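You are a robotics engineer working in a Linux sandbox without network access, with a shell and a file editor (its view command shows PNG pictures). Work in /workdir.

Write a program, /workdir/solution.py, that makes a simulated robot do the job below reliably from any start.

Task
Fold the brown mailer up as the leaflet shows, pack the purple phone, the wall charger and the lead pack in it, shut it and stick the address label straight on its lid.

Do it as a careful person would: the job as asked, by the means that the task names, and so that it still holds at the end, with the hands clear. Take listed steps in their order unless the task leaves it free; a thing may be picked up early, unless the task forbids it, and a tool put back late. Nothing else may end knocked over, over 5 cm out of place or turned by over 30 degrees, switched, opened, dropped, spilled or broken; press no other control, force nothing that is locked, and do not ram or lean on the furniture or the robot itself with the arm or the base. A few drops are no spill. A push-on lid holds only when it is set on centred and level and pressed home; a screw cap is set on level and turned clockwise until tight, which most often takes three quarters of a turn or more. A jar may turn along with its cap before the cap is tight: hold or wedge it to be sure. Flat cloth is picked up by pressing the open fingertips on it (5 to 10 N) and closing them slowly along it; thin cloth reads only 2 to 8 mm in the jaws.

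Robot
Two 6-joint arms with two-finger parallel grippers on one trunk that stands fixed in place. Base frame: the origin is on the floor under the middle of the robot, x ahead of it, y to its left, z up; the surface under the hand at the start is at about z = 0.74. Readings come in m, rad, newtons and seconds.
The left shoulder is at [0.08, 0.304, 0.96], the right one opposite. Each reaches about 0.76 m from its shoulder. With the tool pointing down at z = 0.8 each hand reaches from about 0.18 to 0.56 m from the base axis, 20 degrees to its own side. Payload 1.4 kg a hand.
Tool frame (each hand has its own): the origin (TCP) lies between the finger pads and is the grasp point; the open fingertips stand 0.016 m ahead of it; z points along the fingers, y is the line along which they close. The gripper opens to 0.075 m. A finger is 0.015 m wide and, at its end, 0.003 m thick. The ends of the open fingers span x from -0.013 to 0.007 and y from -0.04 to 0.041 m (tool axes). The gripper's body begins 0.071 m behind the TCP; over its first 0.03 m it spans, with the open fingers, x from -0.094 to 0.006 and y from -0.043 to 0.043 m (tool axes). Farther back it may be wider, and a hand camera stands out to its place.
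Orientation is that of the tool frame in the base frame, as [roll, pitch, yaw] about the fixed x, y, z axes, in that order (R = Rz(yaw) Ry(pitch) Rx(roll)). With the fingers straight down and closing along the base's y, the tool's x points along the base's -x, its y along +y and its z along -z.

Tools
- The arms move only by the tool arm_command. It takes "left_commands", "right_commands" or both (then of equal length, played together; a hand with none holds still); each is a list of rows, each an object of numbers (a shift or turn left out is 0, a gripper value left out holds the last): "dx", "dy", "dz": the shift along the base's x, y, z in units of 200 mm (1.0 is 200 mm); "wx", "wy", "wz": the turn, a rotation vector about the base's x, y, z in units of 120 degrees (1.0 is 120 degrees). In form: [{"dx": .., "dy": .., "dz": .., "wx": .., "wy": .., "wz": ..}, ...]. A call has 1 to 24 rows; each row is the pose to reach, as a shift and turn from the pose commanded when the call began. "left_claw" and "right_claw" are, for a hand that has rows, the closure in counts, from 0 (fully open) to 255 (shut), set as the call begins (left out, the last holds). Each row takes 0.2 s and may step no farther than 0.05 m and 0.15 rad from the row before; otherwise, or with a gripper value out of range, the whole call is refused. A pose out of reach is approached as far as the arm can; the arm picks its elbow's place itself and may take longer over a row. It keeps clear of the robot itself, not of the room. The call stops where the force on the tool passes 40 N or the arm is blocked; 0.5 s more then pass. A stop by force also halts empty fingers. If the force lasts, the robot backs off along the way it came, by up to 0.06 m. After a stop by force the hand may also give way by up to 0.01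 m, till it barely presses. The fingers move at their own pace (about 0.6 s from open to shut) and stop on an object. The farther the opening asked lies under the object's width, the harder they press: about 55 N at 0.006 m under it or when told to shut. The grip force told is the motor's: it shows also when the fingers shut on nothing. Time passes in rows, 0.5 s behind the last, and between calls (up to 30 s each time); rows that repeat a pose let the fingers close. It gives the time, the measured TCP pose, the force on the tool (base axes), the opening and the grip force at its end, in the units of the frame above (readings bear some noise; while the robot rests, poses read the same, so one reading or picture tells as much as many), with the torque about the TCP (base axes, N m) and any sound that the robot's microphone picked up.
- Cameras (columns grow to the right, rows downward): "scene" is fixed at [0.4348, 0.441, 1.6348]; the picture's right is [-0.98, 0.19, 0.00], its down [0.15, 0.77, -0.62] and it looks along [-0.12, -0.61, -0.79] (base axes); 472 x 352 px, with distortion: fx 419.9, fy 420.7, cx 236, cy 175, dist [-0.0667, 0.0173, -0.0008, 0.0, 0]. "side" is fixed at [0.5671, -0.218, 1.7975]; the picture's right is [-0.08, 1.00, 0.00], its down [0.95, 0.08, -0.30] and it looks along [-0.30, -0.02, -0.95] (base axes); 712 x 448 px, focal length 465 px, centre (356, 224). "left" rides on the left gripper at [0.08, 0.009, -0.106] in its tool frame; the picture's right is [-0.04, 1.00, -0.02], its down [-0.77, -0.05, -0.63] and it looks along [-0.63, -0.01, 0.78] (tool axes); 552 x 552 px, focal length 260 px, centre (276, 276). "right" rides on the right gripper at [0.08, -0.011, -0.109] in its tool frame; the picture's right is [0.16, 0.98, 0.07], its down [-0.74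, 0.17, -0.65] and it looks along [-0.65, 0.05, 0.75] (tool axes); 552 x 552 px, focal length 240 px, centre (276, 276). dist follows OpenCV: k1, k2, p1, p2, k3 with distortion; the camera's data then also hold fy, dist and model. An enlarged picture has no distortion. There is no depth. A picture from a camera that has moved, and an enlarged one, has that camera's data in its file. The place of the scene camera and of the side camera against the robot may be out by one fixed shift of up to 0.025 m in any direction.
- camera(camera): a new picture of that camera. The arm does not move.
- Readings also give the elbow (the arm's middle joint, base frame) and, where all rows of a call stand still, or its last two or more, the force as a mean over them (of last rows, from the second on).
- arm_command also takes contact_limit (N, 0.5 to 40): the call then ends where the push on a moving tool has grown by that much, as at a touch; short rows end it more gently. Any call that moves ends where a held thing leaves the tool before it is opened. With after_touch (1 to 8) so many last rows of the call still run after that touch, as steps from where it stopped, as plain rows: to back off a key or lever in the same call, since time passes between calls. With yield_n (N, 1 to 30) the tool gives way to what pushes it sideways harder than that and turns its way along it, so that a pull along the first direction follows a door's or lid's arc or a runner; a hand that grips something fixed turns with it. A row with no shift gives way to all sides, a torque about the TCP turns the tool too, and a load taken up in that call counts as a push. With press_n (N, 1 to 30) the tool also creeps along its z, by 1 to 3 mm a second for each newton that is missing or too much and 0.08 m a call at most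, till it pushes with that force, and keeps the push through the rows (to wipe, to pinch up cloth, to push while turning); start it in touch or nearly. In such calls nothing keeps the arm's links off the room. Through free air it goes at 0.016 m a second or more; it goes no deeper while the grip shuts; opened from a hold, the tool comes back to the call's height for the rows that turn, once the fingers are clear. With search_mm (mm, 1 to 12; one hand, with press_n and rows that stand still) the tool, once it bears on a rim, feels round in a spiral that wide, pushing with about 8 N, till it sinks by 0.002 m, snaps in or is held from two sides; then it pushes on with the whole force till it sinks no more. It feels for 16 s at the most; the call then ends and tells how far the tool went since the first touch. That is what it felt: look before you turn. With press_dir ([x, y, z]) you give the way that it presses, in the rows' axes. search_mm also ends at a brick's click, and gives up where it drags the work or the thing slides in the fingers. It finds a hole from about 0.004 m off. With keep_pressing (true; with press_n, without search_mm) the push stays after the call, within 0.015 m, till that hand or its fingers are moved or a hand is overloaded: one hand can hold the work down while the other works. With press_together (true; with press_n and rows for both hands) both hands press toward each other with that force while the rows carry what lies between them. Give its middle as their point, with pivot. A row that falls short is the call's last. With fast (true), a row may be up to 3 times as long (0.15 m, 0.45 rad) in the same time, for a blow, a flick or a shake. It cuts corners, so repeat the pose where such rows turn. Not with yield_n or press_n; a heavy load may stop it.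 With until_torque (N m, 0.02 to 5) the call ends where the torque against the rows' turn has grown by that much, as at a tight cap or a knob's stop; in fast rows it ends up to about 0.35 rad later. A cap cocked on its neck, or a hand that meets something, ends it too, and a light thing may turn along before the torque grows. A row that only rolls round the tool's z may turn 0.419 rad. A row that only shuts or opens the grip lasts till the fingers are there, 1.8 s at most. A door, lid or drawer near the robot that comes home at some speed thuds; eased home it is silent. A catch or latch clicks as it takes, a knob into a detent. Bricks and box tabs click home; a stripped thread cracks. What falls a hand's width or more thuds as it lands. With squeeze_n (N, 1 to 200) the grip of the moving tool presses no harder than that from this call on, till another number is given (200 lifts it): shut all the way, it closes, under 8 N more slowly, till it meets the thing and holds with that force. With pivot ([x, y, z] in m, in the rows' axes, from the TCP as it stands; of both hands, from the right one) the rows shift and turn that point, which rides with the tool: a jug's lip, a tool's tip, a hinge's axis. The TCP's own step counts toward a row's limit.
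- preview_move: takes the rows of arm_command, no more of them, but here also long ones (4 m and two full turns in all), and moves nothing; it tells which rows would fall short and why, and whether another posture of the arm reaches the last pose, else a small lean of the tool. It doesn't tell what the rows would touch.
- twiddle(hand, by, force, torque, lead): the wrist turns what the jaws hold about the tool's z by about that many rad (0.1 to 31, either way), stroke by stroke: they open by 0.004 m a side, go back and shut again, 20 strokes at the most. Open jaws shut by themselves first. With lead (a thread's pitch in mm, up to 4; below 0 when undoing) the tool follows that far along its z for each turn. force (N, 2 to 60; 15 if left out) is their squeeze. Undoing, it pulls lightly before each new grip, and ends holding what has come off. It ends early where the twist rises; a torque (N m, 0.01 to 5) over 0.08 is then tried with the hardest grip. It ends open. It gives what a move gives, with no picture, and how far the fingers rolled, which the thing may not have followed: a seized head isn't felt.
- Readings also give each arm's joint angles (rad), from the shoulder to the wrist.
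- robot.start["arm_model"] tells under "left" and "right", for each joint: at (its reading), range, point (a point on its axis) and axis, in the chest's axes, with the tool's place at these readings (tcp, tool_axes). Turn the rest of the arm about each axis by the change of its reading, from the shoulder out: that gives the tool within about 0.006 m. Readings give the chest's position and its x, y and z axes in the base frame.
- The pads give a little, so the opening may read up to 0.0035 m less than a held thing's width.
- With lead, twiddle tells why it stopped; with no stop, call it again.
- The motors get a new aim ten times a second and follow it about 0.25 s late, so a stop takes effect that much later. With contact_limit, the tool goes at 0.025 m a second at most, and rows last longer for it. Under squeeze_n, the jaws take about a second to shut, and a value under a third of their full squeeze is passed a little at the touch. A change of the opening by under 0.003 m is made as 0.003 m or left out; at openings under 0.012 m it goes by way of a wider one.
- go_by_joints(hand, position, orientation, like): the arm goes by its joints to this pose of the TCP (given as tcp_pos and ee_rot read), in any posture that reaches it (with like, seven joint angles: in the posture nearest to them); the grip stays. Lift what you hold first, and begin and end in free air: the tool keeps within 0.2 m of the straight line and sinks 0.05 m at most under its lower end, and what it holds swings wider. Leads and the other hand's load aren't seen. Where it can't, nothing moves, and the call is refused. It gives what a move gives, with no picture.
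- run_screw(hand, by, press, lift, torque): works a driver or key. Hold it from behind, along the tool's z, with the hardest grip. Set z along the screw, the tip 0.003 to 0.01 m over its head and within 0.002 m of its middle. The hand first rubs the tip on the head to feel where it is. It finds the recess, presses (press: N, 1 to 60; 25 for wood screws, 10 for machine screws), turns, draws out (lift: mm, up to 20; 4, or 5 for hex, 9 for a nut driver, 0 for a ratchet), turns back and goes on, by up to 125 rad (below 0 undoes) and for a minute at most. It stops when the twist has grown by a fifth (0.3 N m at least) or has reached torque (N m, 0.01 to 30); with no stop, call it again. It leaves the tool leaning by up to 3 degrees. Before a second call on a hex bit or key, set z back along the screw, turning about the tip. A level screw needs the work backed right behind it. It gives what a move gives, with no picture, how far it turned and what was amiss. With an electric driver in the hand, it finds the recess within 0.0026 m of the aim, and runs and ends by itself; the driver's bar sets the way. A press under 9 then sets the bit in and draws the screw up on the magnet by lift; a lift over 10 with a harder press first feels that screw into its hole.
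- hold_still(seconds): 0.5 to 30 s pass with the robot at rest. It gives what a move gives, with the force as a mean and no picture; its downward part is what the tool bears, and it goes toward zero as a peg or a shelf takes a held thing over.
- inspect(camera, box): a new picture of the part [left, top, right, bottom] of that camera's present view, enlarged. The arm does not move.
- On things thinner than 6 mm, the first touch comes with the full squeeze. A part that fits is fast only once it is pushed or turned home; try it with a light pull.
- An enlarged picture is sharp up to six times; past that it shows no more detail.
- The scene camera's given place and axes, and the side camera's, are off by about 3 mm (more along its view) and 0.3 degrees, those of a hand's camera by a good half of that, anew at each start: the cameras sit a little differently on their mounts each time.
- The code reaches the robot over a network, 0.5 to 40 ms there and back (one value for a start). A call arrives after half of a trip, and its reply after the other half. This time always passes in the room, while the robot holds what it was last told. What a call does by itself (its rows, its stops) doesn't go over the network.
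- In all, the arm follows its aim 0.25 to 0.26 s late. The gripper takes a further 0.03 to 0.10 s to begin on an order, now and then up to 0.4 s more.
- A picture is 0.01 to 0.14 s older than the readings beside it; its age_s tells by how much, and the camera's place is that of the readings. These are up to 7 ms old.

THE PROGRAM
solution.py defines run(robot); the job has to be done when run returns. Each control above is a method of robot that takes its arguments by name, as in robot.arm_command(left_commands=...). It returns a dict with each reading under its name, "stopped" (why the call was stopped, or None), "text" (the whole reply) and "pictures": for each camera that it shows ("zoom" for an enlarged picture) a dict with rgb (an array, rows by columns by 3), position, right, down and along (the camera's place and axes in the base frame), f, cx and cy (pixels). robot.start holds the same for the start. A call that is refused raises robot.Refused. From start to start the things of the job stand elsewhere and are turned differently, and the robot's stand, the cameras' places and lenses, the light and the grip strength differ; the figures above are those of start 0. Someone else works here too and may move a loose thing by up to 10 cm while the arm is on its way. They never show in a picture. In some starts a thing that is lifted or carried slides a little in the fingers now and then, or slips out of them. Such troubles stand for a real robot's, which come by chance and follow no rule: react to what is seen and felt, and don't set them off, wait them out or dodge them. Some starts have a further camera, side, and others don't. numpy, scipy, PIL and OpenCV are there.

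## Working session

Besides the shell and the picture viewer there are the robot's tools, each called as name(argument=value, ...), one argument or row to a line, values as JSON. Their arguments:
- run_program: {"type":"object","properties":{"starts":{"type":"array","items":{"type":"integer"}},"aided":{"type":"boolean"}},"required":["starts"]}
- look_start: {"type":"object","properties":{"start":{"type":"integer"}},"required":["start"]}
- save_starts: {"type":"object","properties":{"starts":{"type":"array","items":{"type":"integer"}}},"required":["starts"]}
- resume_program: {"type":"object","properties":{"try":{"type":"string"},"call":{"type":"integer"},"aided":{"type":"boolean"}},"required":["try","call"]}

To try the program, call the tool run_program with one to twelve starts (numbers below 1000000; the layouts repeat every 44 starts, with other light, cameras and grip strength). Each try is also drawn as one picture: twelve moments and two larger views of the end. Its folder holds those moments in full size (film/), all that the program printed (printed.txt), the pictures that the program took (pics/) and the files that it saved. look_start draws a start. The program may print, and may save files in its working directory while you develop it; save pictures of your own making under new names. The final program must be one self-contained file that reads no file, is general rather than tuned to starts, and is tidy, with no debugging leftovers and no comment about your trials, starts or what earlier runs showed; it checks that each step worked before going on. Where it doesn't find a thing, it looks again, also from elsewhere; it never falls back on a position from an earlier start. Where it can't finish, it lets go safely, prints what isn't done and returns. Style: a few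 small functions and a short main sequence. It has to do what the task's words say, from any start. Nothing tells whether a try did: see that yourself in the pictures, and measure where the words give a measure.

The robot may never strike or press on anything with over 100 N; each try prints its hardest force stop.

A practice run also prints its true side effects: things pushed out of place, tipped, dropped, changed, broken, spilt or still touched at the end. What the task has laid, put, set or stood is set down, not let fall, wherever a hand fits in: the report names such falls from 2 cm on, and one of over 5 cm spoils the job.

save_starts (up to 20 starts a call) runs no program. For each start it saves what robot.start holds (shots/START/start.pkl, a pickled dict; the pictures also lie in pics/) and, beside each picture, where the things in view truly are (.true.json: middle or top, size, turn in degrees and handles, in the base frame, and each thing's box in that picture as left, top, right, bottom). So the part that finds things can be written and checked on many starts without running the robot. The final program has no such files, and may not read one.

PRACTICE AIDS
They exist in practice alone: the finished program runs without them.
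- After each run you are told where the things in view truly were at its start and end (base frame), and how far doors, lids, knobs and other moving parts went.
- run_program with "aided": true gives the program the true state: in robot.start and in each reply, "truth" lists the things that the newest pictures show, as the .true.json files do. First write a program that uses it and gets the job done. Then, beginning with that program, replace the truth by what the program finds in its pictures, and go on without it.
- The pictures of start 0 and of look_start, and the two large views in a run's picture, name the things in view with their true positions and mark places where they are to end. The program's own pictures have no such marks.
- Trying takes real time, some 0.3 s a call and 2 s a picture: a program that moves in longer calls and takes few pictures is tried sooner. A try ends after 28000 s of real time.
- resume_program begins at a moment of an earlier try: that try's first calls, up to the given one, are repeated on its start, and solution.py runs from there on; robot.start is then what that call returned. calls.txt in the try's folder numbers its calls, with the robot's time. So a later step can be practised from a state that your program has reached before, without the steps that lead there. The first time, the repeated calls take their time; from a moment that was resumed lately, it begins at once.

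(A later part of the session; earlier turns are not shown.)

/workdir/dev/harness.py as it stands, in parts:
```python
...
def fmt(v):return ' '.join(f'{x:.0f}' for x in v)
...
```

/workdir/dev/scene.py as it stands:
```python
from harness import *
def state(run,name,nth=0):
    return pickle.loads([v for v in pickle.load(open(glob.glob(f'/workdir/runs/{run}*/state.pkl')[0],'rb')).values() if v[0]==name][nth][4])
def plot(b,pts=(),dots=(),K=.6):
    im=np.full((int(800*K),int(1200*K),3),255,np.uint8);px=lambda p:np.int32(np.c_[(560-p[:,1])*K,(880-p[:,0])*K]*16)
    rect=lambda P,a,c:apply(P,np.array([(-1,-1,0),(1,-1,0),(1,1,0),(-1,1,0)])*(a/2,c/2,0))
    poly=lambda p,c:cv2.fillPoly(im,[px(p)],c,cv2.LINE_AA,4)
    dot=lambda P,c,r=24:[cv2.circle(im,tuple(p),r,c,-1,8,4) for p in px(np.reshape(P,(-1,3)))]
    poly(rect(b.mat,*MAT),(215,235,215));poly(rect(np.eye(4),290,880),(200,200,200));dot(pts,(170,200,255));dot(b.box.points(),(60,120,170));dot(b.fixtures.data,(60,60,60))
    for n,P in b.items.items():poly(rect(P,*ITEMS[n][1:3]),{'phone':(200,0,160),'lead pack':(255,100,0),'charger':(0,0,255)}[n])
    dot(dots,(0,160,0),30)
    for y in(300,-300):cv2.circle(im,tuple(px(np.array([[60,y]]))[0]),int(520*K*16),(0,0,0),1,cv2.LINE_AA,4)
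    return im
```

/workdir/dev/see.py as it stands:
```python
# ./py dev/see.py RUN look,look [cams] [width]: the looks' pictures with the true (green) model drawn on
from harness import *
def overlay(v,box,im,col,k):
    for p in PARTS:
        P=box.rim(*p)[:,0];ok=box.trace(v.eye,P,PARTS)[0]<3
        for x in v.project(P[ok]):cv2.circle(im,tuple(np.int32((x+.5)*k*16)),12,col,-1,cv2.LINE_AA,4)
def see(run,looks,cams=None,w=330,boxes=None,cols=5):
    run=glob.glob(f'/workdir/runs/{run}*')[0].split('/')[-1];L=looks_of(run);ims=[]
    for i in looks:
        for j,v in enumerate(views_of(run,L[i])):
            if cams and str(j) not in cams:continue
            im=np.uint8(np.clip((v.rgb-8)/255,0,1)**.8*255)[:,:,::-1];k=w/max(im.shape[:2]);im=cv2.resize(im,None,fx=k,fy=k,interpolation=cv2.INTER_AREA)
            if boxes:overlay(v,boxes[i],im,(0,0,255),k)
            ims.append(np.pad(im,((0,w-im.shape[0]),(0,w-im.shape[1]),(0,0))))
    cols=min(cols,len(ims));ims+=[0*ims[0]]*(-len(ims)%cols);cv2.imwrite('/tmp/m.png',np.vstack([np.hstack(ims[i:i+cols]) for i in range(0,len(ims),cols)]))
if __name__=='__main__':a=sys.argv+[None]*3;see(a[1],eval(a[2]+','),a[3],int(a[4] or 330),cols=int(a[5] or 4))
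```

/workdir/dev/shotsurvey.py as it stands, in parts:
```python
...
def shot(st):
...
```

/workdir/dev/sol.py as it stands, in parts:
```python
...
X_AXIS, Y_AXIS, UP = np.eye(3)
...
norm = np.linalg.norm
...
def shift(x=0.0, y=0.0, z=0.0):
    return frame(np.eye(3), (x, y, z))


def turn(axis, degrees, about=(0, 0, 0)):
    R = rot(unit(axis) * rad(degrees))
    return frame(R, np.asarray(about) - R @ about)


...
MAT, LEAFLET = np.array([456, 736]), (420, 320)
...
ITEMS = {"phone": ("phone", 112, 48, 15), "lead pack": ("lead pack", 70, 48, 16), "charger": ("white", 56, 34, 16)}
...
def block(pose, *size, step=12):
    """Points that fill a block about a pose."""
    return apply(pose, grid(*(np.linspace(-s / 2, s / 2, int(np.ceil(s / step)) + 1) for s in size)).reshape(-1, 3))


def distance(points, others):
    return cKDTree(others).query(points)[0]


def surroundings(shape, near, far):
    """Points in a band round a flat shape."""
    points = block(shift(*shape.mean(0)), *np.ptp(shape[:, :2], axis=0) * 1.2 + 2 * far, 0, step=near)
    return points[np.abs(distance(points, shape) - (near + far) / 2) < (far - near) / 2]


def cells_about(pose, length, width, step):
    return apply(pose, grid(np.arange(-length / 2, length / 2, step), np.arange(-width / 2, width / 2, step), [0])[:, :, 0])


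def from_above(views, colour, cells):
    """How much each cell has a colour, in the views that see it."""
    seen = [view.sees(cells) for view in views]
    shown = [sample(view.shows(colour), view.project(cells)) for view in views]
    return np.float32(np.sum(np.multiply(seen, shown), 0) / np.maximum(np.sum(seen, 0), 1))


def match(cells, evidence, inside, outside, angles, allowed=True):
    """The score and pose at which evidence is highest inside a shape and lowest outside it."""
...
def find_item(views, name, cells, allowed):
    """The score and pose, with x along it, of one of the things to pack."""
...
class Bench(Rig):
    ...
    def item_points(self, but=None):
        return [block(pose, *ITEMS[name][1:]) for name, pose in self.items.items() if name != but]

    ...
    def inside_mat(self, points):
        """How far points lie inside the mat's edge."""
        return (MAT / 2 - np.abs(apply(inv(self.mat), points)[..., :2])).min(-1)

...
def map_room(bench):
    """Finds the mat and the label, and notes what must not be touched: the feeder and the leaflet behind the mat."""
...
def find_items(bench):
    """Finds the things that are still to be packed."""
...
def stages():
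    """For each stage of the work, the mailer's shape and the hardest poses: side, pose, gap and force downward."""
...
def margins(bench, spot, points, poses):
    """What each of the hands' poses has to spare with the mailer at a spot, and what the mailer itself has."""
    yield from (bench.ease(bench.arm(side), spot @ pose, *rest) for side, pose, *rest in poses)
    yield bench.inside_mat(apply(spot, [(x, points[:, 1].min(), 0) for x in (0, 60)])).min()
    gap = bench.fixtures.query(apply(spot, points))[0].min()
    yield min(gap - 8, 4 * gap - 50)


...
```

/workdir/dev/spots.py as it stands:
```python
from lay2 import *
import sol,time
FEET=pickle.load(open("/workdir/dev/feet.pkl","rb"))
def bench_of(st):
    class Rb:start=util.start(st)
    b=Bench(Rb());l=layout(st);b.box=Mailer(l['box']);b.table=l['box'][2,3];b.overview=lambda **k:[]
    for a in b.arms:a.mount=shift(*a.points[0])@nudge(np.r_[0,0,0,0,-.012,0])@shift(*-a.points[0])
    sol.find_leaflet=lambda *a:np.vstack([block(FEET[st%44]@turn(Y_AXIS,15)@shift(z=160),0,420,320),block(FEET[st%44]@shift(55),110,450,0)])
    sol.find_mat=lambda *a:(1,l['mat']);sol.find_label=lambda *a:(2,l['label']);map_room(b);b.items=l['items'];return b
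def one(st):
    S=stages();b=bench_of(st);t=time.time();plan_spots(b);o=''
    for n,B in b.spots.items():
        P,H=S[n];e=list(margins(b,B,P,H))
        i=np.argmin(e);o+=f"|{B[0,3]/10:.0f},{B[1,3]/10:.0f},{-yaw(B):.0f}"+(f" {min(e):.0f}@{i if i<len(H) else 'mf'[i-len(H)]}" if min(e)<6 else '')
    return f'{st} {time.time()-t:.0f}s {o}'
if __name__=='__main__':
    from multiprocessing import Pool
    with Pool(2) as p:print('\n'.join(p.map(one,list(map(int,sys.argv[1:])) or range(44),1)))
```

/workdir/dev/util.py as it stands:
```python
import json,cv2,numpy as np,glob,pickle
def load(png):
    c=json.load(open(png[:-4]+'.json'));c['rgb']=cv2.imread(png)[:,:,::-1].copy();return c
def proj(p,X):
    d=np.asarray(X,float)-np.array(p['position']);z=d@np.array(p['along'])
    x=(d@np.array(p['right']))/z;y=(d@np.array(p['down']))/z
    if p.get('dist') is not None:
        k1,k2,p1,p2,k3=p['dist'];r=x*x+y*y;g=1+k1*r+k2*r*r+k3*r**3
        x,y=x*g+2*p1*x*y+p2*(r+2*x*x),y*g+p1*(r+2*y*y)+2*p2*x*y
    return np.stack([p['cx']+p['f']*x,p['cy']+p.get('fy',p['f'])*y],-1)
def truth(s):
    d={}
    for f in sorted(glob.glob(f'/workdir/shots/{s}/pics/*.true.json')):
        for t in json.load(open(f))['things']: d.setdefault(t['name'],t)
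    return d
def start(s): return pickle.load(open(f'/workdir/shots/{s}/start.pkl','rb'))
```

```bash
cd /workdir && ./last 101 596 632; cat src/92_lid.py; grep -h MOVED runs/104*/log.txt
```

```text
#596 twist_wing11 |l g30/0 f0 0 0 p-126 36 159|r g30/0 f-1 0 -1 p129 34 158
#600 twist_wing12 LOOK69 [386 -1 -89] : e-1 -1 -1 q0.80 ~
#606 squeeze_wi2 LOOK70 [386 -1 -89] : e-1 -1 -1 q0.79 ~
#607 squeeze_wi3 |l g56/0 f0 1 -1 p-169 68 137|r g56/0 f0 2 -3 p172 64 140
#608 squeeze_wi7 rw=100 lw=103 |l g56/0 f1 0 0 p-105 55 141|r g56/0 f-1 0 0 p109 52 141
#609 squeeze_wi7 L=-19 rw=108 lw=108 |l g56/0 f1 0 0 p-73 66 138|r g56/0 f-1 0 0 p76 65 138
#610 squeeze_wi7 [385 -7 -90] L=-14 rw=132 lw=115 |l g34/0 f1 0 0 p-73 62 138|r g34/1 f0 0 0 p60 62 139
#611 squeeze_wi7 [380 -10 -90] rw=153 lw=126 |l g26/0 f1 0 0 p-69 69 137|r g26/0 f0 0 0 p49 69 138
#612 squeeze_wi7 [382 -18 -89] rw=170 lw=146 |l g13/1 f1 0 0 p-71 73 136|r g13/0 f0 0 0 p39 73 137
#613 squeeze_wi9 [416 -51 -101] rw=102 lw=86 |l g56/0 f0 0 0 p-179 1 136|r g54/4 f0 0 0 p67 49 136
#617 squeeze_wi10 LOOK71 [416 -51 -101] : e-2 -0 -1 q0.82 ~
== #613 fold_wings t812 [416 -51 -101] 
#619 fold_tuck7 go [511 -161 -107 t41] L=-18 |r g54/2 f0 -1 2 p-15 -27 171
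#623 fold_tuck7 LOOK72 [511 -161 -107 t41] : e-97 110 5 L+5 q0.00 ~
TROUBLE in fold_tuck 619 Trouble: the mailer was lost from sight
#624 let_go4 [511 -161 -108 t41] |l g56/0 f0 0 0 p-232 -59 3
#625 let_go4 |l g70/0 f0 0 0 p-233 -58 6
#626 let_go4 |l g70/0 f-1 0 1 p-231 -58 7
#627 let_go4 |r g54/2 f0 0 0 p-15 -28 171
#628 let_go4 [515 -155 -95 t13] L=-2 rw=96 |r g68/1 f1 0 1 p-15 -27 225
#629 let_go4 [517 -155 -95] L=-12 |r g68/0 f0 0 0 p16 -36 276
# ---------------------------------------------------------------- the lid

def both(bench, pose, *stops):
    """The same route, mirrored, for both hands."""
    return {arm: [pose(arm.side, *stop) for stop in stops] for arm in bench.arms}


def close_gently(bench, *arms):
    """Shuts fingers on a flap bit by bit, so that the packed things are not shaken."""
    for gap in (30, 20, 13, 6):
        bench.grip(gap, *arms, settle=0)
    bench.grip_card(*arms)


def twist_wings(bench):
    """Pinches both wings, takes the mailer to its last spot by them, and folds them half way."""
    box = bench.box
    ends = {arm: wing_hold(arm.side, box.lid(), max(box.angle("wing", arm.side), 22)) for arm in bench.arms}
    holds = {arm: turned_like(ends[arm], wing_hold(arm.side, box.lid(), box.angle("wing", arm.side))) for arm in bench.arms}
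    bench.approach({arm: pose @ back(50) for arm, pose in holds.items()}, 55)
    bench.work({arm: [holds[arm], ends[arm]] for arm in bench.arms}, speed=50)
    close_gently(bench, *bench.arms)
    box.pose = bench.spots["lid"]
    bench.work(both(bench, wing_hold, (-20, 22), (-20, 45), (-20, 65), (-20, 89)), settle=12)
    bench.work(both(bench, wing_hold, (-18, 70), (-18, 50)))
    bench.release(*bench.arms, retreat=40)
    bench.measure(lid=-18, wing=47)


def squeeze_wings(bench):
    """Pushes both wings inward and squeezes them nearly onto the lid, so that they spring back square."""
    bench.approach({arm: wing_fork(arm.side, -17, 165, 60, -55, 56) for arm in bench.arms}, 56)
    bench.work(both(bench, wing_fork, (-17, 145, 22, -76, 56)))
    for gap, force, stops in ((56, 1.3, [(-17, 120, 22, -76), (-15, 100, 30, -76), (-14, 80, 36, -70)]),
                              (56, 1.6, [(-14, 77, 36, -35), (-12, 74, 35, -8)]), (34, 1.6, [(-12, 65, 31, -6)]),
                              (26, 1, [(-12, 57, 24, -5)]), (13, 0, [(-12, 52, 14, -5)])):
        bench.work({arm: [(wing_fork(arm.side, *stop, gap), -arm.side * force * X_AXIS) for stop in stops]
                    for arm in bench.arms}, speed=40, settle=2 if force else 15, gap=gap)
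    bench.work(both(bench, wing_fork, (-12, 70, 36, -10, 56), (-12, 120, 36, -15, 56)), speed=40, gap=56)
    bench.measure(wing=87)


def fold_wings(bench):
    def least():
        return min(bench.box.angle("wing", side) for side in (1, -1))

    for _ in range(4):
        if bench.box.angle("lid") > 60 or least() >= 86:
            return
        (twist_wings if least() < 38 else squeeze_wings)(bench)
    require(least() >= 83, "the lid's wings do not stay folded")


def fold_tuck(bench):
    """Creases the tuck flap, and by it brings the lid forward."""
    arm, box = bench.right, bench.box
    if box.angle("lid") > 0 and box.angle("tuck") > 40:
        return
    bent = tuck_hold(box.lid(), max(box.angle("tuck"), 8 - box.lid()))
    flap = turned_like(bent, tuck_hold(box.lid(), box.angle("tuck")))
    bench.approach({bench.left: backstop(85, -150, 75), arm: flap @ back(50)}, 55)
    bench.work({arm: [flap, bent]}, speed=50)
    close_gently(bench, arm)
    bench.work({arm: [(tuck_hold(-24, 65), down(3)), (tuck_hold(-30, 105), down(3))]}, settle=10)
    bench.work({arm: [(tuck_hold(*stop), down(3)) for stop in ((-15, 80), (5, 58), (25, 50))]}, settle=10)
    bench.work({arm: [tuck_hold(10, 55)]})
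    bench.release(arm, retreat=45)
    bench.measure(lid=10, tuck=55)
    require(box.angle("lid") > 0 and box.angle("tuck") > 40, "the tuck flap is not folded")


def tuck_in(bench):
    """Steers the tuck flap in behind the front wall while the left hand backs the mailer."""
    left, right = bench.arms
    start = bench.box.lid() + 4
    corner = tuck_fork(start, 64)
    bench.go(left, bench.box.pose @ backstop(85, -130, 75), 1)
    bench.approach({right: corner @ back(35)}, 42)
    bench.work({right: [corner, (tuck_fork(max(start, 25), 70), down(1.5)), (tuck_fork(42, 80), down(1.5))]}, speed=40)
    bench.measure(lid=42, tuck=75)
    bench.work({left: [backstop(80), backstop(63)]})
    for lid, tuck, force, weight in ((48, 100, 1, 0), (54, 116, 1.5, 0), (69, 114, 1.5, 1.5)):
        bench.work({left: [(backstop(61), -force * Y_AXIS)], right: [(tuck_fork(lid, tuck), force * Y_AXIS + down(weight))]},
                   speed=30, settle=2)
    bench.work({left: [backstop(63)], right: [(tuck_fork(72, 100, 14), down(1.5))]}, speed=30, settle=12)
    bench.work({left: [backstop(80), backstop(85, -90, 75)],
                right: [shift(z=z) @ tuck_fork(72, 100, 16) for z in (20, 70)]})
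    bench.measure(lid=(72, 40), tuck=(100, 62))


def shut_lid(bench):
    box, right = bench.box, bench.right
    for force in (3, 3, 6, 6, 8):
        if box.lid() < 57 or box.lid() + box.angle("tuck") < 155:
            tuck_in(bench)
        elif box.lid() < 86:
            bench.approach({right: dab(1, 0, -35, 135)}, 1)
            bench.work({right: [dab(1, 0, -40, 85), (dab(1, 0, -40, 63), down(force))]}, speed=40, settle=3)
            bench.work({right: [dab(1, 0, -40, 135)]})
            bench.measure(lid=(90, 55), tuck=(90, 55))
    require(box.lid() >= 84, "the lid is not shut")


# ---------------------------------------------------------------- the label

def spot_label(bench, about, size, afar):
    """The score and pose of the label, given about where it should be."""
    views = bench.cameras.views(block(about, size, size, 0), afar)
    return find_label(views, cells_about(about, size, size, 1.5), range(-40, 41))


def take_label(bench):
    """Pinches the label's overhanging end and lifts it off the feeder; returns how the hand is turned against it."""
    def route(way):
        return [bench.label @ label_hold(*way, y, z) for y, z in ((-45, 15), (-25, 2), (0, 2), (0, 50), (-15, 90))]

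    arm, card = bench.right, cKDTree(bench.box.points())
    ways = [(*way, elevation) for elevation in (35, 45)
            for way in ((0, 0), (20, 0), (-20, 0), (20, 180), (40, 0), (40, 180), (-40, 0), (52, 0), (52, 180))]
    for _ in range(3):
        way = max(ways, key=lambda way: min(8, *(bench.ease(arm, pose, 28, things=card) for pose in route(way))))
        bench.go(arm, route(way)[0], 28)
        before, (score, label) = bench.label, spot_label(bench, bench.label, 300, afar=False)
        require(score > 1, "the label is not on the feeder")
        bench.label = label
        if apart(before, label, 40) < 10:
            break
    stops = route(way)
    bench.move({arm: stops[1:3]}, speed=40, settle=2)
    bench.grip(0, arm)
    arm.load, arm.source = np.insert(block(inv(label_hold(*way[:2], 0)), 50, 75, 0, step=25), 3, 8, 1), stops[2]
    bench.move({arm: stops[3:]}, speed=40)
    return way[:2]


def lay_label(bench, way):
    """The right hand lowers the label onto the lid, far end first, and lets go once the left one has dabbed it down."""
    left, right = bench.arms
    stops = [label_hold(*way, *stop) for stop in ((32, 15, 74), (32, 15, 39), (30, 6, 24), (30, 1, 10))]
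    bench.approach({right: LABEL_PLACE @ stops[0]}, None)
    expected, right.load, right.source = right.pose @ inv(label_hold(*way, 0)), NO_LOAD, None
    score, seen = spot_label(bench, expected, 150, afar=True)
    require(score > 0.5 or spot_label(bench, bench.label, 300, afar=True)[0] < 1, "the label stayed on the feeder")
    place = LABEL_PLACE @ inv(seen) @ expected if score > 0.5 and apart(expected, seen, 70) > 8 else LABEL_PLACE
    bench.labelled = True
    bench.work({right: [place @ stop for stop in stops]}, speed=40)
    bench.go(left, bench.box.pose @ dab(-1, 10, 25, 100), 1)
    bench.work({left: [dab(-1, 30, 25, 72), (dab(-1, 30, 25, 63), down(5))]}, speed=40, settle=4)
    bench.grip(12, right)
    clear = shift(0, -31, 4) @ place @ stops[-1]
    bench.work({right: [clear]}, speed=30)
    bench.work({right: [shift(90, 0, 46) @ clear], left: [dab(-1, 30, 25, 80)]})


def stick_label(bench):
    if not bench.labelled:
        bench.stand_by(bench.left, **ASIDE)
        lay_label(bench, take_label(bench))
    bench.stand_by(bench.right)
    bench.approach({bench.left: dab(-1, 30, 10, 90)}, 1)
    for x, y in ((30, -5), (15, -30), (45, -30), (45, 30), (15, 30)):
        bench.work({bench.left: [dab(-1, x, y, 80), (dab(-1, x, y, 63), down(4))]}, speed=50, settle=2)
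        bench.work({bench.left: [dab(-1, x, y, 80)]}, settle=0)
    bench.stand_by(**ASIDE)
    bench.measure()
    score, label = spot_label(bench, bench.box.pose @ LABEL_PLACE, 220, afar=True)
    require(score > 0.4 and apart(bench.box.pose @ LABEL_PLACE, label, 100) < 25, "the label is not straight on the lid")


MOVED 586 address label -6 -2 -7
MOVED 587 address label 0 0 -3
MOVED 249 address label 30 -4 0
MOVED 433 label feeder 37 -20 0
```

```bash
cd /workdir && ./last 107 569 612; grep -hE "take_label(1[5-9]|2)" runs/10[24]*/log.txt | sed -E 's,^(#[0-9]+) [a-z_.]*/,\1 ,' | cut -c1-100 | head -0; cat runs/104_start107/printed.txt | head
```

```text
#569 shut_lid8 |r g0/40 f0 0 1 p-1 -39 134
#573 shut_lid9 LOOK64 [380 19 -93] : e-0 -1 -0 lw-15 q0.80 ~
== #569 shut_lid t804 [380 19 -93] 
#579 LABEL65 1.75 e-0 1 -1
#580 take_label17 |r g28/0 f0 0 0 p207 84 78
 ! stopped in row 3 (right hand): the force on the tool passed its limit at 76 N (the readings are from after the stop); the commande
#581 take_label18 |r g0/54 f0 0 0 p203 89 87
TROUBLE in stick_label 581 Trouble: stopped in row 3 (right hand): the force on the tool passed its limit at 76 N (the readings are from after the stop)
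#582 let_go4 |l g20/0 f0 0 0 p-376 -112 255
#583 let_go4 |l g34/0 f0 0 0 p-376 -111 255
#584 let_go4 |l g34/0 f0 0 0 p-375 -111 255
#585 let_go4 |r g0/54 f0 -2 1 p204 89 87
MOVED 586 address label -6 -2 -7
NEAR 586 achieve/let_go4 1
#586 let_go4 |r g30/0 f0 0 0 p203 89 87
MOVED 587 address label 0 0 -3
NEAR 587 achieve/let_go4 7
#587 let_go4 |r g30/0 f0 2 -2 p210 45 112
#595 take_stock6 LOOK66 [380 19 -93] : e-0 -1 -1 rw-15 lw-14 q0.79 ~
#605 LABEL68 1.69 e0 2 -0
#606 take_label17 |r g28/0 f0 0 1 p205 88 79
#607 take_label18 |r g0/55 f0 1 -1 p205 91 83
#608 take_label20 |r g0/55 f0 0 0 p206 73 163
```

```bash
cd /workdir && for f in $(grep -lE "take_label18" runs/*/log.txt | tail -14); do echo $f $(grep -hE "take_label1[78]" $f | sed -E 's,.*\|r ,,'); done; ./py - <<'E'
import util
for s in range(44):
    T=util.truth(s)
    if 'label feeder' in T:print(T['label feeder'],T['address label']);break
E
./py dev/see.py 104_start107 65 123 520 3
```

```text
runs/090_start47/log.txt g28/0 f0 1 0 p424 -24 78 g0/51 f0 0 -2 p426 -18 85
runs/090_start59/log.txt g28/0 f-1 -2 1 p314 16 77 g0/58 f2 5 -5 p314 19 84
runs/091_start49/log.txt g28/0 f-1 -1 1 p275 89 79 g0/50 f2 4 -4 p273 87 84
runs/101_start55/log.txt g28/0 f-1 -1 1 p275 80 78 g0/52 f1 2 -4 p274 82 83
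runs/101_start60/log.txt g28/0 f0 1 -1 p391 132 78 g0/50 f0 2 -2 p391 134 82
runs/102_start90/log.txt g28/0 f0 0 1 p554 -34 73 g0/52 f-1 1 -2 p553 -32 85
runs/102_start95/log.txt g28/0 f0 0 0 p259 163 78 g0/58 f1 3 -3 p254 168 86
runs/104_start107/log.txt g28/0 f0 0 0 p207 84 78 g0/54 f0 0 0 p203 89 87 g28/0 f0 0 1 p205 88 79 g0/55 f0 1 -1 p205 91 83
runs/104_start118/log.txt g28/0 f0 -1 1 p225 32 78 g0/54 f-1 3 -3 p221 37 87
runs/104_start98/log.txt g28/0 f1 -1 1 p261 17 77 g0/53 f-2 2 -4 p263 22 84
{'name': 'label feeder', 'centre': [0.201, -0.519, 0.777], 'size': [0.12, 0.118, 0.075], 'yaw': -114.0, 'tilt': 0, 'foot_top_z': [0.74, 0.815]} {'name': 'address label', 'centre': [0.164, -0.503, 0.815], 'size': [0.06, 0.085, 0.0], 'yaw': -114.0, 'tilt': 0, 'foot_top_z': [0.814, 0.815]}
```

View /tmp/m.png

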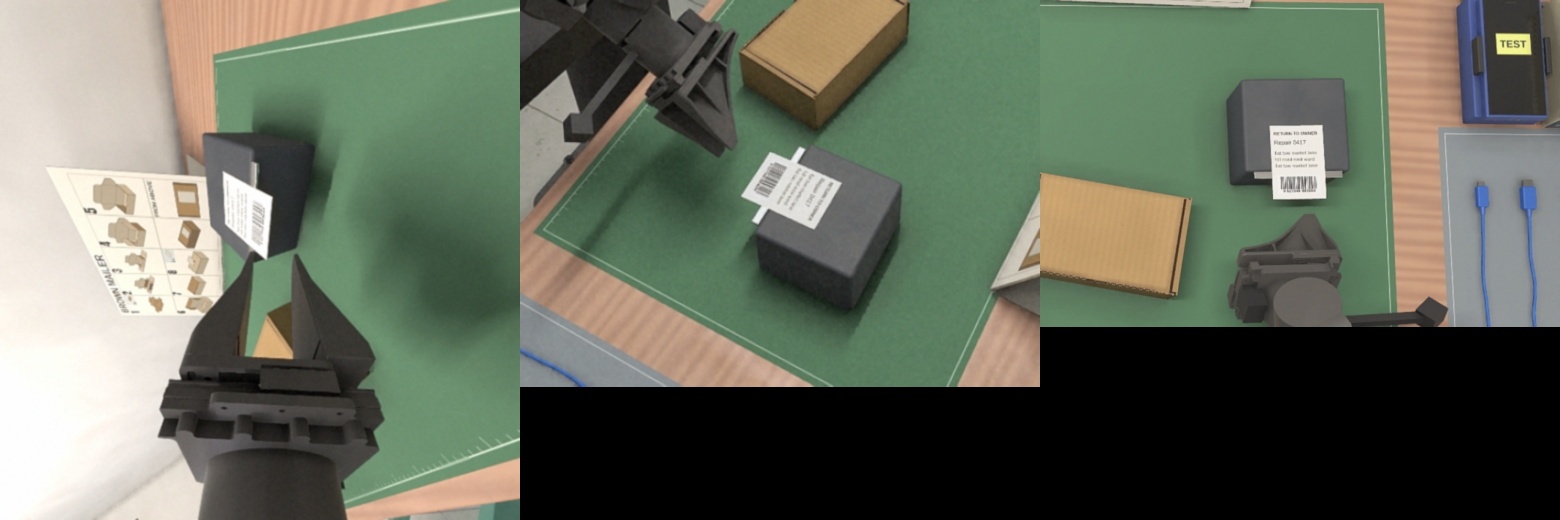

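```bash
cd /workdir && ./last 88 96 126 | cut -c1-110; ./last 106 108 160 | cut -c1-150 | grep -v "let_go\|ITEM"; ./last 118 148 154; cat > /tmp/a.py <<'E'
from spots import *
b=bench_of(30);P,H=stages()['back crease']
for sp in [(330,100,-90),(340,120,-70),(360,120,-65),(340,100,-75),(380,140,-60),(400,140,-70),(320,100,-70)]:
    print(sp,np.round(list(margins(b,shift(*sp[:2],b.table)@turn(UP,sp[2]),P,H))).astype(int))
E
./py /tmp/a.py
```

```text
#102 ITEM12 phone 0.45 e1 -4 -4
#102 ITEM13 lead 0.69 e2 -1 -0
#102 ITEM14 charg 0.78 e7 3 2
#108 ITEM15 lead 0.07 e-151 194 -88
#114 ITEM17 phone 0.45 e1 -4 -4
#114 ITEM18 lead 0.30 e-38 -412 14
#114 ITEM19 charg 0.78 e7 3 2
#120 ITEM21 phone 0.46 e1 -4 -1
#120 ITEM22 lead 0.30 e-38 -412 14
#120 ITEM23 charg 0.79 e9 2 -4
#126 ITEM25 phone 0.46 e1 -4 -1
#126 ITEM26 lead 0.30 e-38 -412 14
#126 ITEM27 charg 0.77 e9 2 -1
TROUBLE in raise_front_wall 122 Trouble: not found: lead pack
#108 carry20 |l g62/0 f0 0 -1 p3 79 42
#115 slide_alon19 LOOK12 [299 -157 -86] : e0 0 -1 q0.94 ~
#116 slide_alon21 |l g0/41 f0 0 -6 p-193 29 -2|r g0/39 f0 1 -8 p63 143 -3
#118 slide_alon22 [264 -16 -87] |l g0/41 f-3 -1 -5 p-224 29 -1|r g0/38 f-4 1 -9 p32 141 -2
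#119 slide_alon24 [265 -14 -87] |l g0/41 f-2 -1 -4 p-224 29 -2|r g0/38 f-3 1 -9 p33 140 -3
#120 slide_alon25 |l g0/40 f0 0 0 p-223 29 33|r g0/39 f0 -1 1 p34 142 31
#124 slide_alon27 LOOK13 [265 -14 -87] : e4 1 -1 q0.75 ~F86
 ! reach: row 5 (row 5: the arm would meet the other arm; short by 0.032 m and 0.035 rad)
TROUBLE in raise_front_wall 126 Trouble: left hand out of reach, approached as far as the arm can: row 5 (row 5: the arm would meet the other arm; sho
 ! reach: row 2 (row 2: the arm would meet the other arm; short by 0.005 m and 0.0 rad)
 ! reach: row 2 (row 2: the arm would meet the other arm; short by 0.02 m and 0.017 rad)
While letting go: right hand out of reach, approached as far as the arm can: row 2 (row 2: the arm would meet the other arm; short by 0.02 m and 0.017
#142 take_stock6 LOOK14 [265 -14 -87] : e3 1 -1 q0.85 ~
#152 slide_alon19 LOOK19 [265 -14 -87] : e3 1 -1 rfe-5 q0.78 ~F7
#153 slide_alon21 |l g0/41 f0 1 -7 p-61 149 -2|r g0/41 f0 1 -7 p192 25 -2
#155 slide_alon22 [319 77 -70] |l g0/41 f-3 1 -6 p-82 159 -1|r g0/41 f-3 5 -11 p175 48 -3
#156 slide_alon24 [320 77 -70] |l g0/41 f-3 1 -7 p-82 158 -1|r g0/41 f-2 4 -10 p174 48 -3
#157 slide_alon25 |l g0/41 f0 0 0 p-81 158 34|r g0/41 f0 0 -1 p174 49 32
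#149 lift_front4 LOOK18 [331 102 -67] : e-0 -1 -1 q0.83 ~
#150 lift_front6 |r g75/0 f0 0 1 p50 -89 8
#151 lift_front7 [331 101 -67] |r g74/0 f-1 1 -15 p54 -92 -1
#152 lift_front10 [328 100 -68] |r g65/1 f-1 1 -15 p56 -87 -1
 ! stopped in row 1 (right hand): the force on the tool passed its limit at 40 N (the readings are from after the stop); the commande
#153 lift_front10 [328 100 -67] |r g55/6 f0 0 0 p53 -86 3
TROUBLE in raise_front_wall 153 Trouble: stopped in row 1 (right hand): the force on the tool passed its limit at 40 N (the readings are from after the stop)
#154 let_go4 |l g20/0 f0 0 0 p-153 23 284
(330, 100, -90) [ -22  -47   29   74 -113   -6   62   77   18]
(340, 120, -70) [ 40  -3  32  32 -12  71   8 103  17]
(360, 120, -65) [ 72  24  14  27   0  59   2 123  13]
(340, 100, -75) [ 39  -1  23  28 -17  86   4  98 -18]
(380, 140, -60) [ 83  34  16  28   3  59   4 148  21]
(400, 140, -70) [ 37   2  19  28 -27  86   4 166  16]
(320, 100, -70) [ 58   9  24  28 -18  45   4  79   9]
```

```bash
cd /workdir && ./last 106 160 215 | cut -c1-130 | grep -v "alon2[45]\|LOOK"; cat > /tmp/a.py <<'E'
from scene import *
import see
b=state('104_start106','trouble',1);print([fmt([*v[:2,3],yaw(v)]) for v in (b.spots['front lift'],b.box.pose)],[np.round(list(margins(b,p,*stages()['front lift']))) for p in (b.box.pose,b.spots['front lift'])])
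A=plot(b,K=.45)
b=state('104_start88','trouble');B=plot(b,dots=[(659,-223,0)],K=.45)
see.see('104_start88',[18],'0123',360,cols=3);C=cv2.imread('/tmp/m.png')
cv2.imwrite('/tmp/m.png',np.vstack([np.hstack([A,B]),C[:360],]))
E
./py /tmp/a.py
```

```text
#168 slide_alon21 |l g0/41 f0 1 -7 p-125 33 -1|r g0/41 f0 1 -8 p131 26 -3
#169 slide_alon22 [327 95 -67] |l g0/41 f-2 -1 -5 p-126 32 -1|r g0/41 f-2 4 -10 p129 29 -2
#182 slide_alon21 |l g0/40 f0 1 -8 p-123 35 -1|r g0/41 f0 1 -8 p130 26 -3
#183 slide_alon22 |l g0/41 f-2 -2 -6 p-125 34 -1|r g0/41 f-2 3 -8 p130 26 -3
#196 slide_alon21 |l g0/41 f0 1 -8 p-123 35 -1|r g0/41 f0 2 -9 p130 27 -3
#197 slide_alon22 |l g0/41 f-2 -2 -5 p-125 34 -1|r g0/40 f-2 3 -8 p130 27 -3
#210 slide_alon21 |l g0/41 f0 1 -8 p-123 34 -1|r g0/41 f0 2 -9 p130 25 -3
#211 slide_alon22 [327 95 -66] |l g0/41 f-2 -2 -6 p-124 36 -1|r g0/41 f-2 3 -8 p131 24 -2
['330 100 -65', '334 95 -68'] [array([ 10.,  32.,  54.,  71., -22.]), array([11., 17., 42., 69., 12.])]
```

View /tmp/m.png

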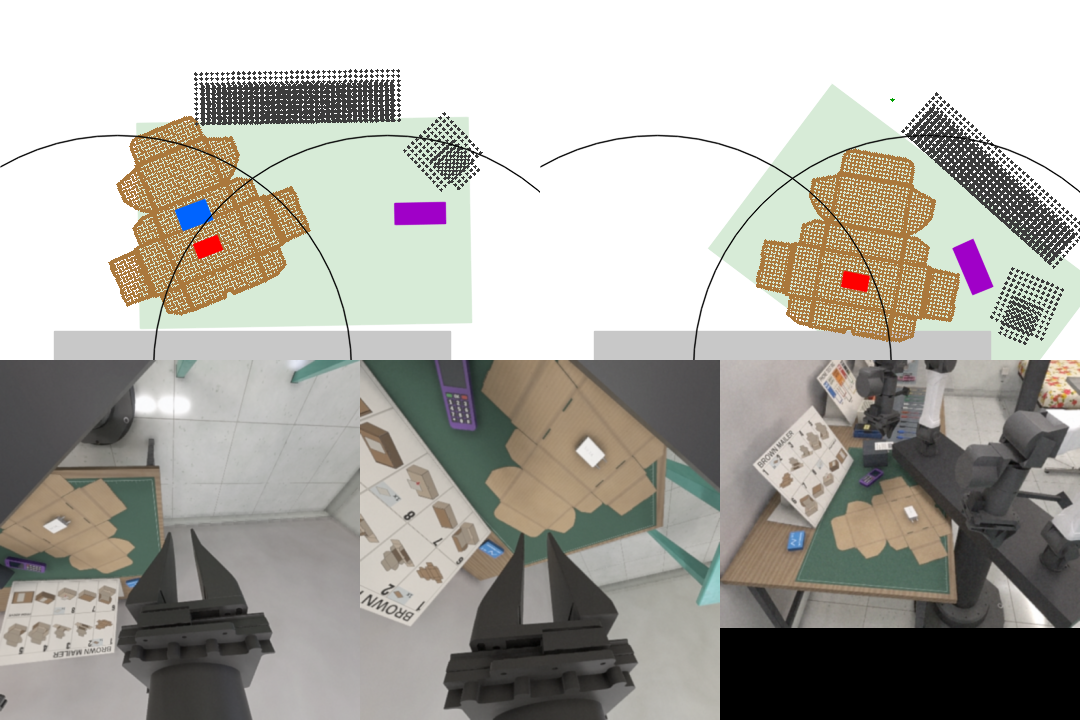

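```bash
cd /workdir && ./show from_above match find_item find_leaflet; sed -n 1,42p src/3_cameras.py; cat dev/shotsurvey.py | head -40
```

```text
def from_above(views, colour, cells):
    """How much each cell has a colour, in the views that see it."""
    seen = [view.sees(cells) for view in views]
    shown = [sample(view.shows(colour), view.project(cells)) for view in views]
    return np.float32(np.sum(np.multiply(seen, shown), 0) / np.maximum(np.sum(seen, 0), 1))

def match(cells, evidence, inside, outside, angles, allowed=True):
    """The score and pose at which evidence is highest inside a shape and lowest outside it."""
    x, y = cells[1, 0] - cells[0, 0], cells[0, 1] - cells[0, 0]
    axes = unit(np.array([x, y, np.cross(x, y)])).T
    reach = int(norm(np.vstack([inside, outside]), axis=1).max() / norm(x)) + 1
    best = (-np.inf, None)
    for angle in angles:
        kernel = np.zeros((2 * reach + 1,) * 2, np.float32)
        for points, sign in ((inside, 1), (outside, -1)):
            at = apply(turn(UP, angle), points)[:, :2] / norm(x) + reach + 0.5
            np.add.at(kernel, tuple(np.int32(at.T)), sign / len(points))
        scores = cv2.filter2D(np.float32(evidence), -1, kernel, borderType=cv2.BORDER_CONSTANT)
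        _, score, _, at = cv2.minMaxLoc(scores * allowed)
        if score > best[0]:
            best = score, frame(axes, cells[at[::-1]]) @ turn(UP, angle)
    return best

def find_item(views, name, cells, allowed):
    """The score and pose, with x along it, of one of the things to pack."""
    colour, length, width, _ = ITEMS[name]
    shape = block(np.eye(4), length - 2, width - 2, 0, step=2)
    evidence = np.mean([np.minimum(from_above(views, kind, cells - 6 * UP), from_above(views, kind, cells + 6 * UP))
                        for kind in (colour, "thing")], 0)
    return match(cells, evidence, shape, surroundings(shape, 2, 12), range(0, 180, 3), allowed)

def find_leaflet(views, mat):
    """Points on the leaflet and under its stand; its foot is about on the mat's far edge."""
    cells = cells_about(mat @ shift(MAT[0] / 2), 240, 900, 2.5)
    margin, before = (block(shift(x), 8, LEAFLET[0], 0, step=2) for x in (6, -6))
    foot = match(cells, from_above(views, "pale", cells), margin, before, np.arange(-12, 12, 0.5))[1]
    return np.vstack([block(foot @ turn(Y_AXIS, 15) @ shift(z=LEAFLET[1] / 2), 0, *LEAFLET),
                      block(foot @ shift(55), 110, LEAFLET[0] + 30, 0)])

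# ---------------------------------------------------------------- cameras

# Colours as log(red / green) + i log(blue / green): hue, its tolerance and the least saturation.
HUES = {"card": (-56, 30, 0.14), "mat": (-150, 35, 0.14), "phone": (63, 25, 0.25), "lead pack": (148, 22, 0.3)}
CARD_TONES = np.array([0.17, 0, -0.25])


class View:
    """A picture, with its camera's true pose and what the arms hide of it."""

    def __init__(self, picture, pose, tint, balls):
        self.pose, self.focal = pose, picture["f"]
        self.eye = pose[:3, 3]
        self.centre = np.array([picture["cx"], picture["cy"]]) - 0.5
        self.rgb = cv2.GaussianBlur(np.float32(picture["rgb"]), (0, 0), 0.7) + 8
        self.tones = np.log(self.rgb) - np.float32(tint)
        self.card = self.shows("card")
        rows, columns = self.card.shape
        pixels = grid(np.arange(0, rows + 4, 4), np.arange(0, columns + 4, 4))[..., ::-1]
        rays = unit(np.insert(pixels - self.centre, 2, self.focal, -1))
        self.sight = np.full(rays.shape[:2], 1e4, np.float32)
        for centre, radius in zip(apply(inv(pose), balls[0]), balls[1] + 3):
            if norm(centre) > radius + 8:
                covered = rays @ centre > np.sqrt(centre @ centre - radius ** 2)
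                self.sight[covered] = np.minimum(self.sight[covered], norm(centre) - radius)
        self.sight = cv2.erode(self.sight, np.ones((3, 3)), borderValue=0)

    def shows(self, kind):
        """For each pixel, how well it has this colour (0 to 1)."""
        red, green, blue = np.moveaxis(self.tones, -1, 0)
        chroma = red - green + 1j * (blue - green)
        if kind == "thing":
            return np.clip(1 - self.card - self.shows("mat"), 0, 1)
        if kind in ("white", "pale"):
            return np.clip(np.minimum((0.2 - np.abs(chroma)) * 12, (blue + (0.05 if kind == "white" else 0.7)) * 6), 0, 1)
        if kind == "dark":
            return np.clip(np.minimum((0.3 - np.abs(chroma - 0.15j)) * 12, (-0.2 - green) * 6), 0, 1)
        hue, tolerance, saturation = HUES[kind]
        error = np.abs(np.angle(chroma * np.exp(-1j * rad(hue)), deg=True))
        return np.float32(np.clip(0.5 + np.minimum((tolerance - error) / 16, (np.abs(chroma) - saturation) * 12), 0, 1))

    def project(self, points):
from sol import *
import util,pickle,sys
np.set_printoptions(precision=0,suppress=True,linewidth=200)
def shot(st):
    class Rb:
        start=util.start(st)
        def inspect(s,camera,box):
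            p=dict(s.start['pictures'][camera])
            if p.get('dist') is not None:
                K=lambda fy:np.array([[p['f'],0,p['cx']-.5],[0,fy,p['cy']-.5],[0,0,1]]);p['rgb']=cv2.undistort(p['rgb'],K(p['fy']),np.array(p['dist']),None,K(p['f']))
            return dict(s.start,pictures={'zoom':p})
    b=Bench(Rb());T=util.truth(st);P=lambda n:shift(*np.array(T[n]['centre'])*1e3)@turn(UP,T[n]['yaw'])
    B=shift(z=-.8)@P('brown mailer');C=b.cameras;b.box=Mailer(B);b.table=B[2,3]
    for n in list(C.first):
        e=sight_blank(C,n,B)
        if e is None:C.trusted.remove(n)
        elif n in C.fixed:C.fixes[n]=inv(C.pose(n))@shift(*(B[:3,3]-(C.pose(n)@inv(e))[:3,3]))@C.pose(n)
        else:C.fixes[n]=inv(C.pose(n))@B@e
    return b,C.views(None),P
if __name__=='__main__':
  out={};S=[];old=pickle.load(open('/workdir/dev/mats.pkl','rb'))
  if old[0].shape!=(4,4):print(np.median([sorted(cv2.minAreaRect(np.float32(m))[1]) for m in old.values()],0))
  for st in range(44):
    b,V,P=shot(st);o='';b.overview=lambda **k:list(V)
    import sol;m=sol.match;sc=[];sol.match=lambda *a:[r:=m(*a),sc.append(r[0])][0]
    try:map_room(b);find_items(b)
    except Trouble as e:o+=str(e)
    sol.match=m;S.append((sc+[0]*5)[:5])
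    for n,t,d in(('phone','purple phone',90),('lead pack','lead pack',0),('charger','wall charger',0),('label','address label',0)):
        f=b.label if n=='label' else b.items.get(n)
        if f is not None:
            e=np.r_[apply(inv(P(t)),f[:3,3])[:2],(yaw(f)-yaw(P(t))-d+90)%180-90]
            if (np.abs(e)>(14,7,8)).any():o+=f' {n}:{e}'
    if o:print(st,o,np.array(sc)*100)
    out[st]=find_mat(V,b.table)[1]
  print(np.percentile(S,[0,10,50],axis=0)*100);pickle.dump(out,open('/workdir/dev/mats.pkl','wb'))
```

```bash
cd /workdir && cat > /tmp/a.py <<'E'
from shotsurvey import *
def one(st):
    b,V,P=shot(st);b.overview=lambda **k:list(V)
    try:map_room(b);find_items(b)
    except Trouble as e:return [np.nan]*9
    cells=cells_about(shift(z=b.table+8-b.mat[2,3])@b.mat,*MAT+300,3);o=[]
    for n in ITEMS:
        others=np.vstack([b.fixtures.data,*b.item_points(but=n)]);free=distance(cells,others)>15;i=b.inside_mat(cells);own=norm(cells-b.items[n][:3,3],axis=2)<110
        o+=[find_item(V,n,cells,m)[0] for m in(own&free,~own&free&(i>-15),~own&free&(i<=-15)&(i>-100))]
    return o
from multiprocessing import Pool
with Pool(2) as p:S=np.array(p.map(one,range(44)))
print(np.nanpercentile(S,[0,10,50,90,100],axis=0)*100,np.isnan(S[:,0]).sum())
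E
./py /tmp/a.py
```

```text
[[45. 10. 24. 56.  7. 20. 51. 11. 28.]
 [49. 12. 26. 65.  9. 23. 70. 12. 33.]
 [55. 14. 29. 74. 14. 28. 77. 18. 41.]
 [61. 23. 34. 83. 22. 35. 82. 36. 57.]
 [65. 27. 42. 86. 29. 51. 86. 54. 69.]] 0
```

```bash
cd /workdir && cat > /tmp/a.py <<'E'
from shotsurvey import *
def fi(views, name, cells, allowed):
    colour, length, width, _ = ITEMS[name]
    shape = block(np.eye(4), length - 2, width - 2, 0, step=2)
    evidence = np.minimum(from_above(views, colour, cells - 6 * UP), from_above(views, colour, cells + 6 * UP))
    return match(cells, evidence, shape, surroundings(shape, 2, 12), range(0, 180, 6), allowed)
def one(st):
    b,V,P=shot(st);b.overview=lambda **k:list(V)
    try:map_room(b);find_items(b)
    except Trouble as e:return [np.nan]*9
    cells=cells_about(shift(z=b.table+8-b.mat[2,3])@b.mat,*MAT+300,3);o=[]
    for n in ITEMS:
        others=np.vstack([b.fixtures.data,*b.item_points(but=n)]);free=distance(cells,others)>15;i=b.inside_mat(cells);d=norm(cells-b.items[n][:3,3],axis=2);own=d<ITEMS[n][1]
        o+=[fi(V,n,cells,m)[0] for m in(own&free,~own&free&(i<=-15)&(d<130),~own&free&(i<=-15)&(i>-100))]
    return o
from multiprocessing import Pool
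with Pool(2) as p:S=np.array(p.map(one,range(44)))
print(np.nanpercentile(S,[0,10,50,90,100],axis=0)*100,np.isnan(S[:,0]).sum())
E
./py /tmp/a.py
```

```text
[[19.  0.  0. 38.  0.  1. 47.  0. 26.]
 [31.  0.  0. 60.  0.  2. 65.  0. 37.]
 [37.  0.  0. 74.  0.  8. 72. 23. 48.]
 [43.  0.  1. 82.  0. 33. 81. 39. 64.]
 [50.  0.  3. 86.  0. 49. 84. 46. 71.]] 0
```

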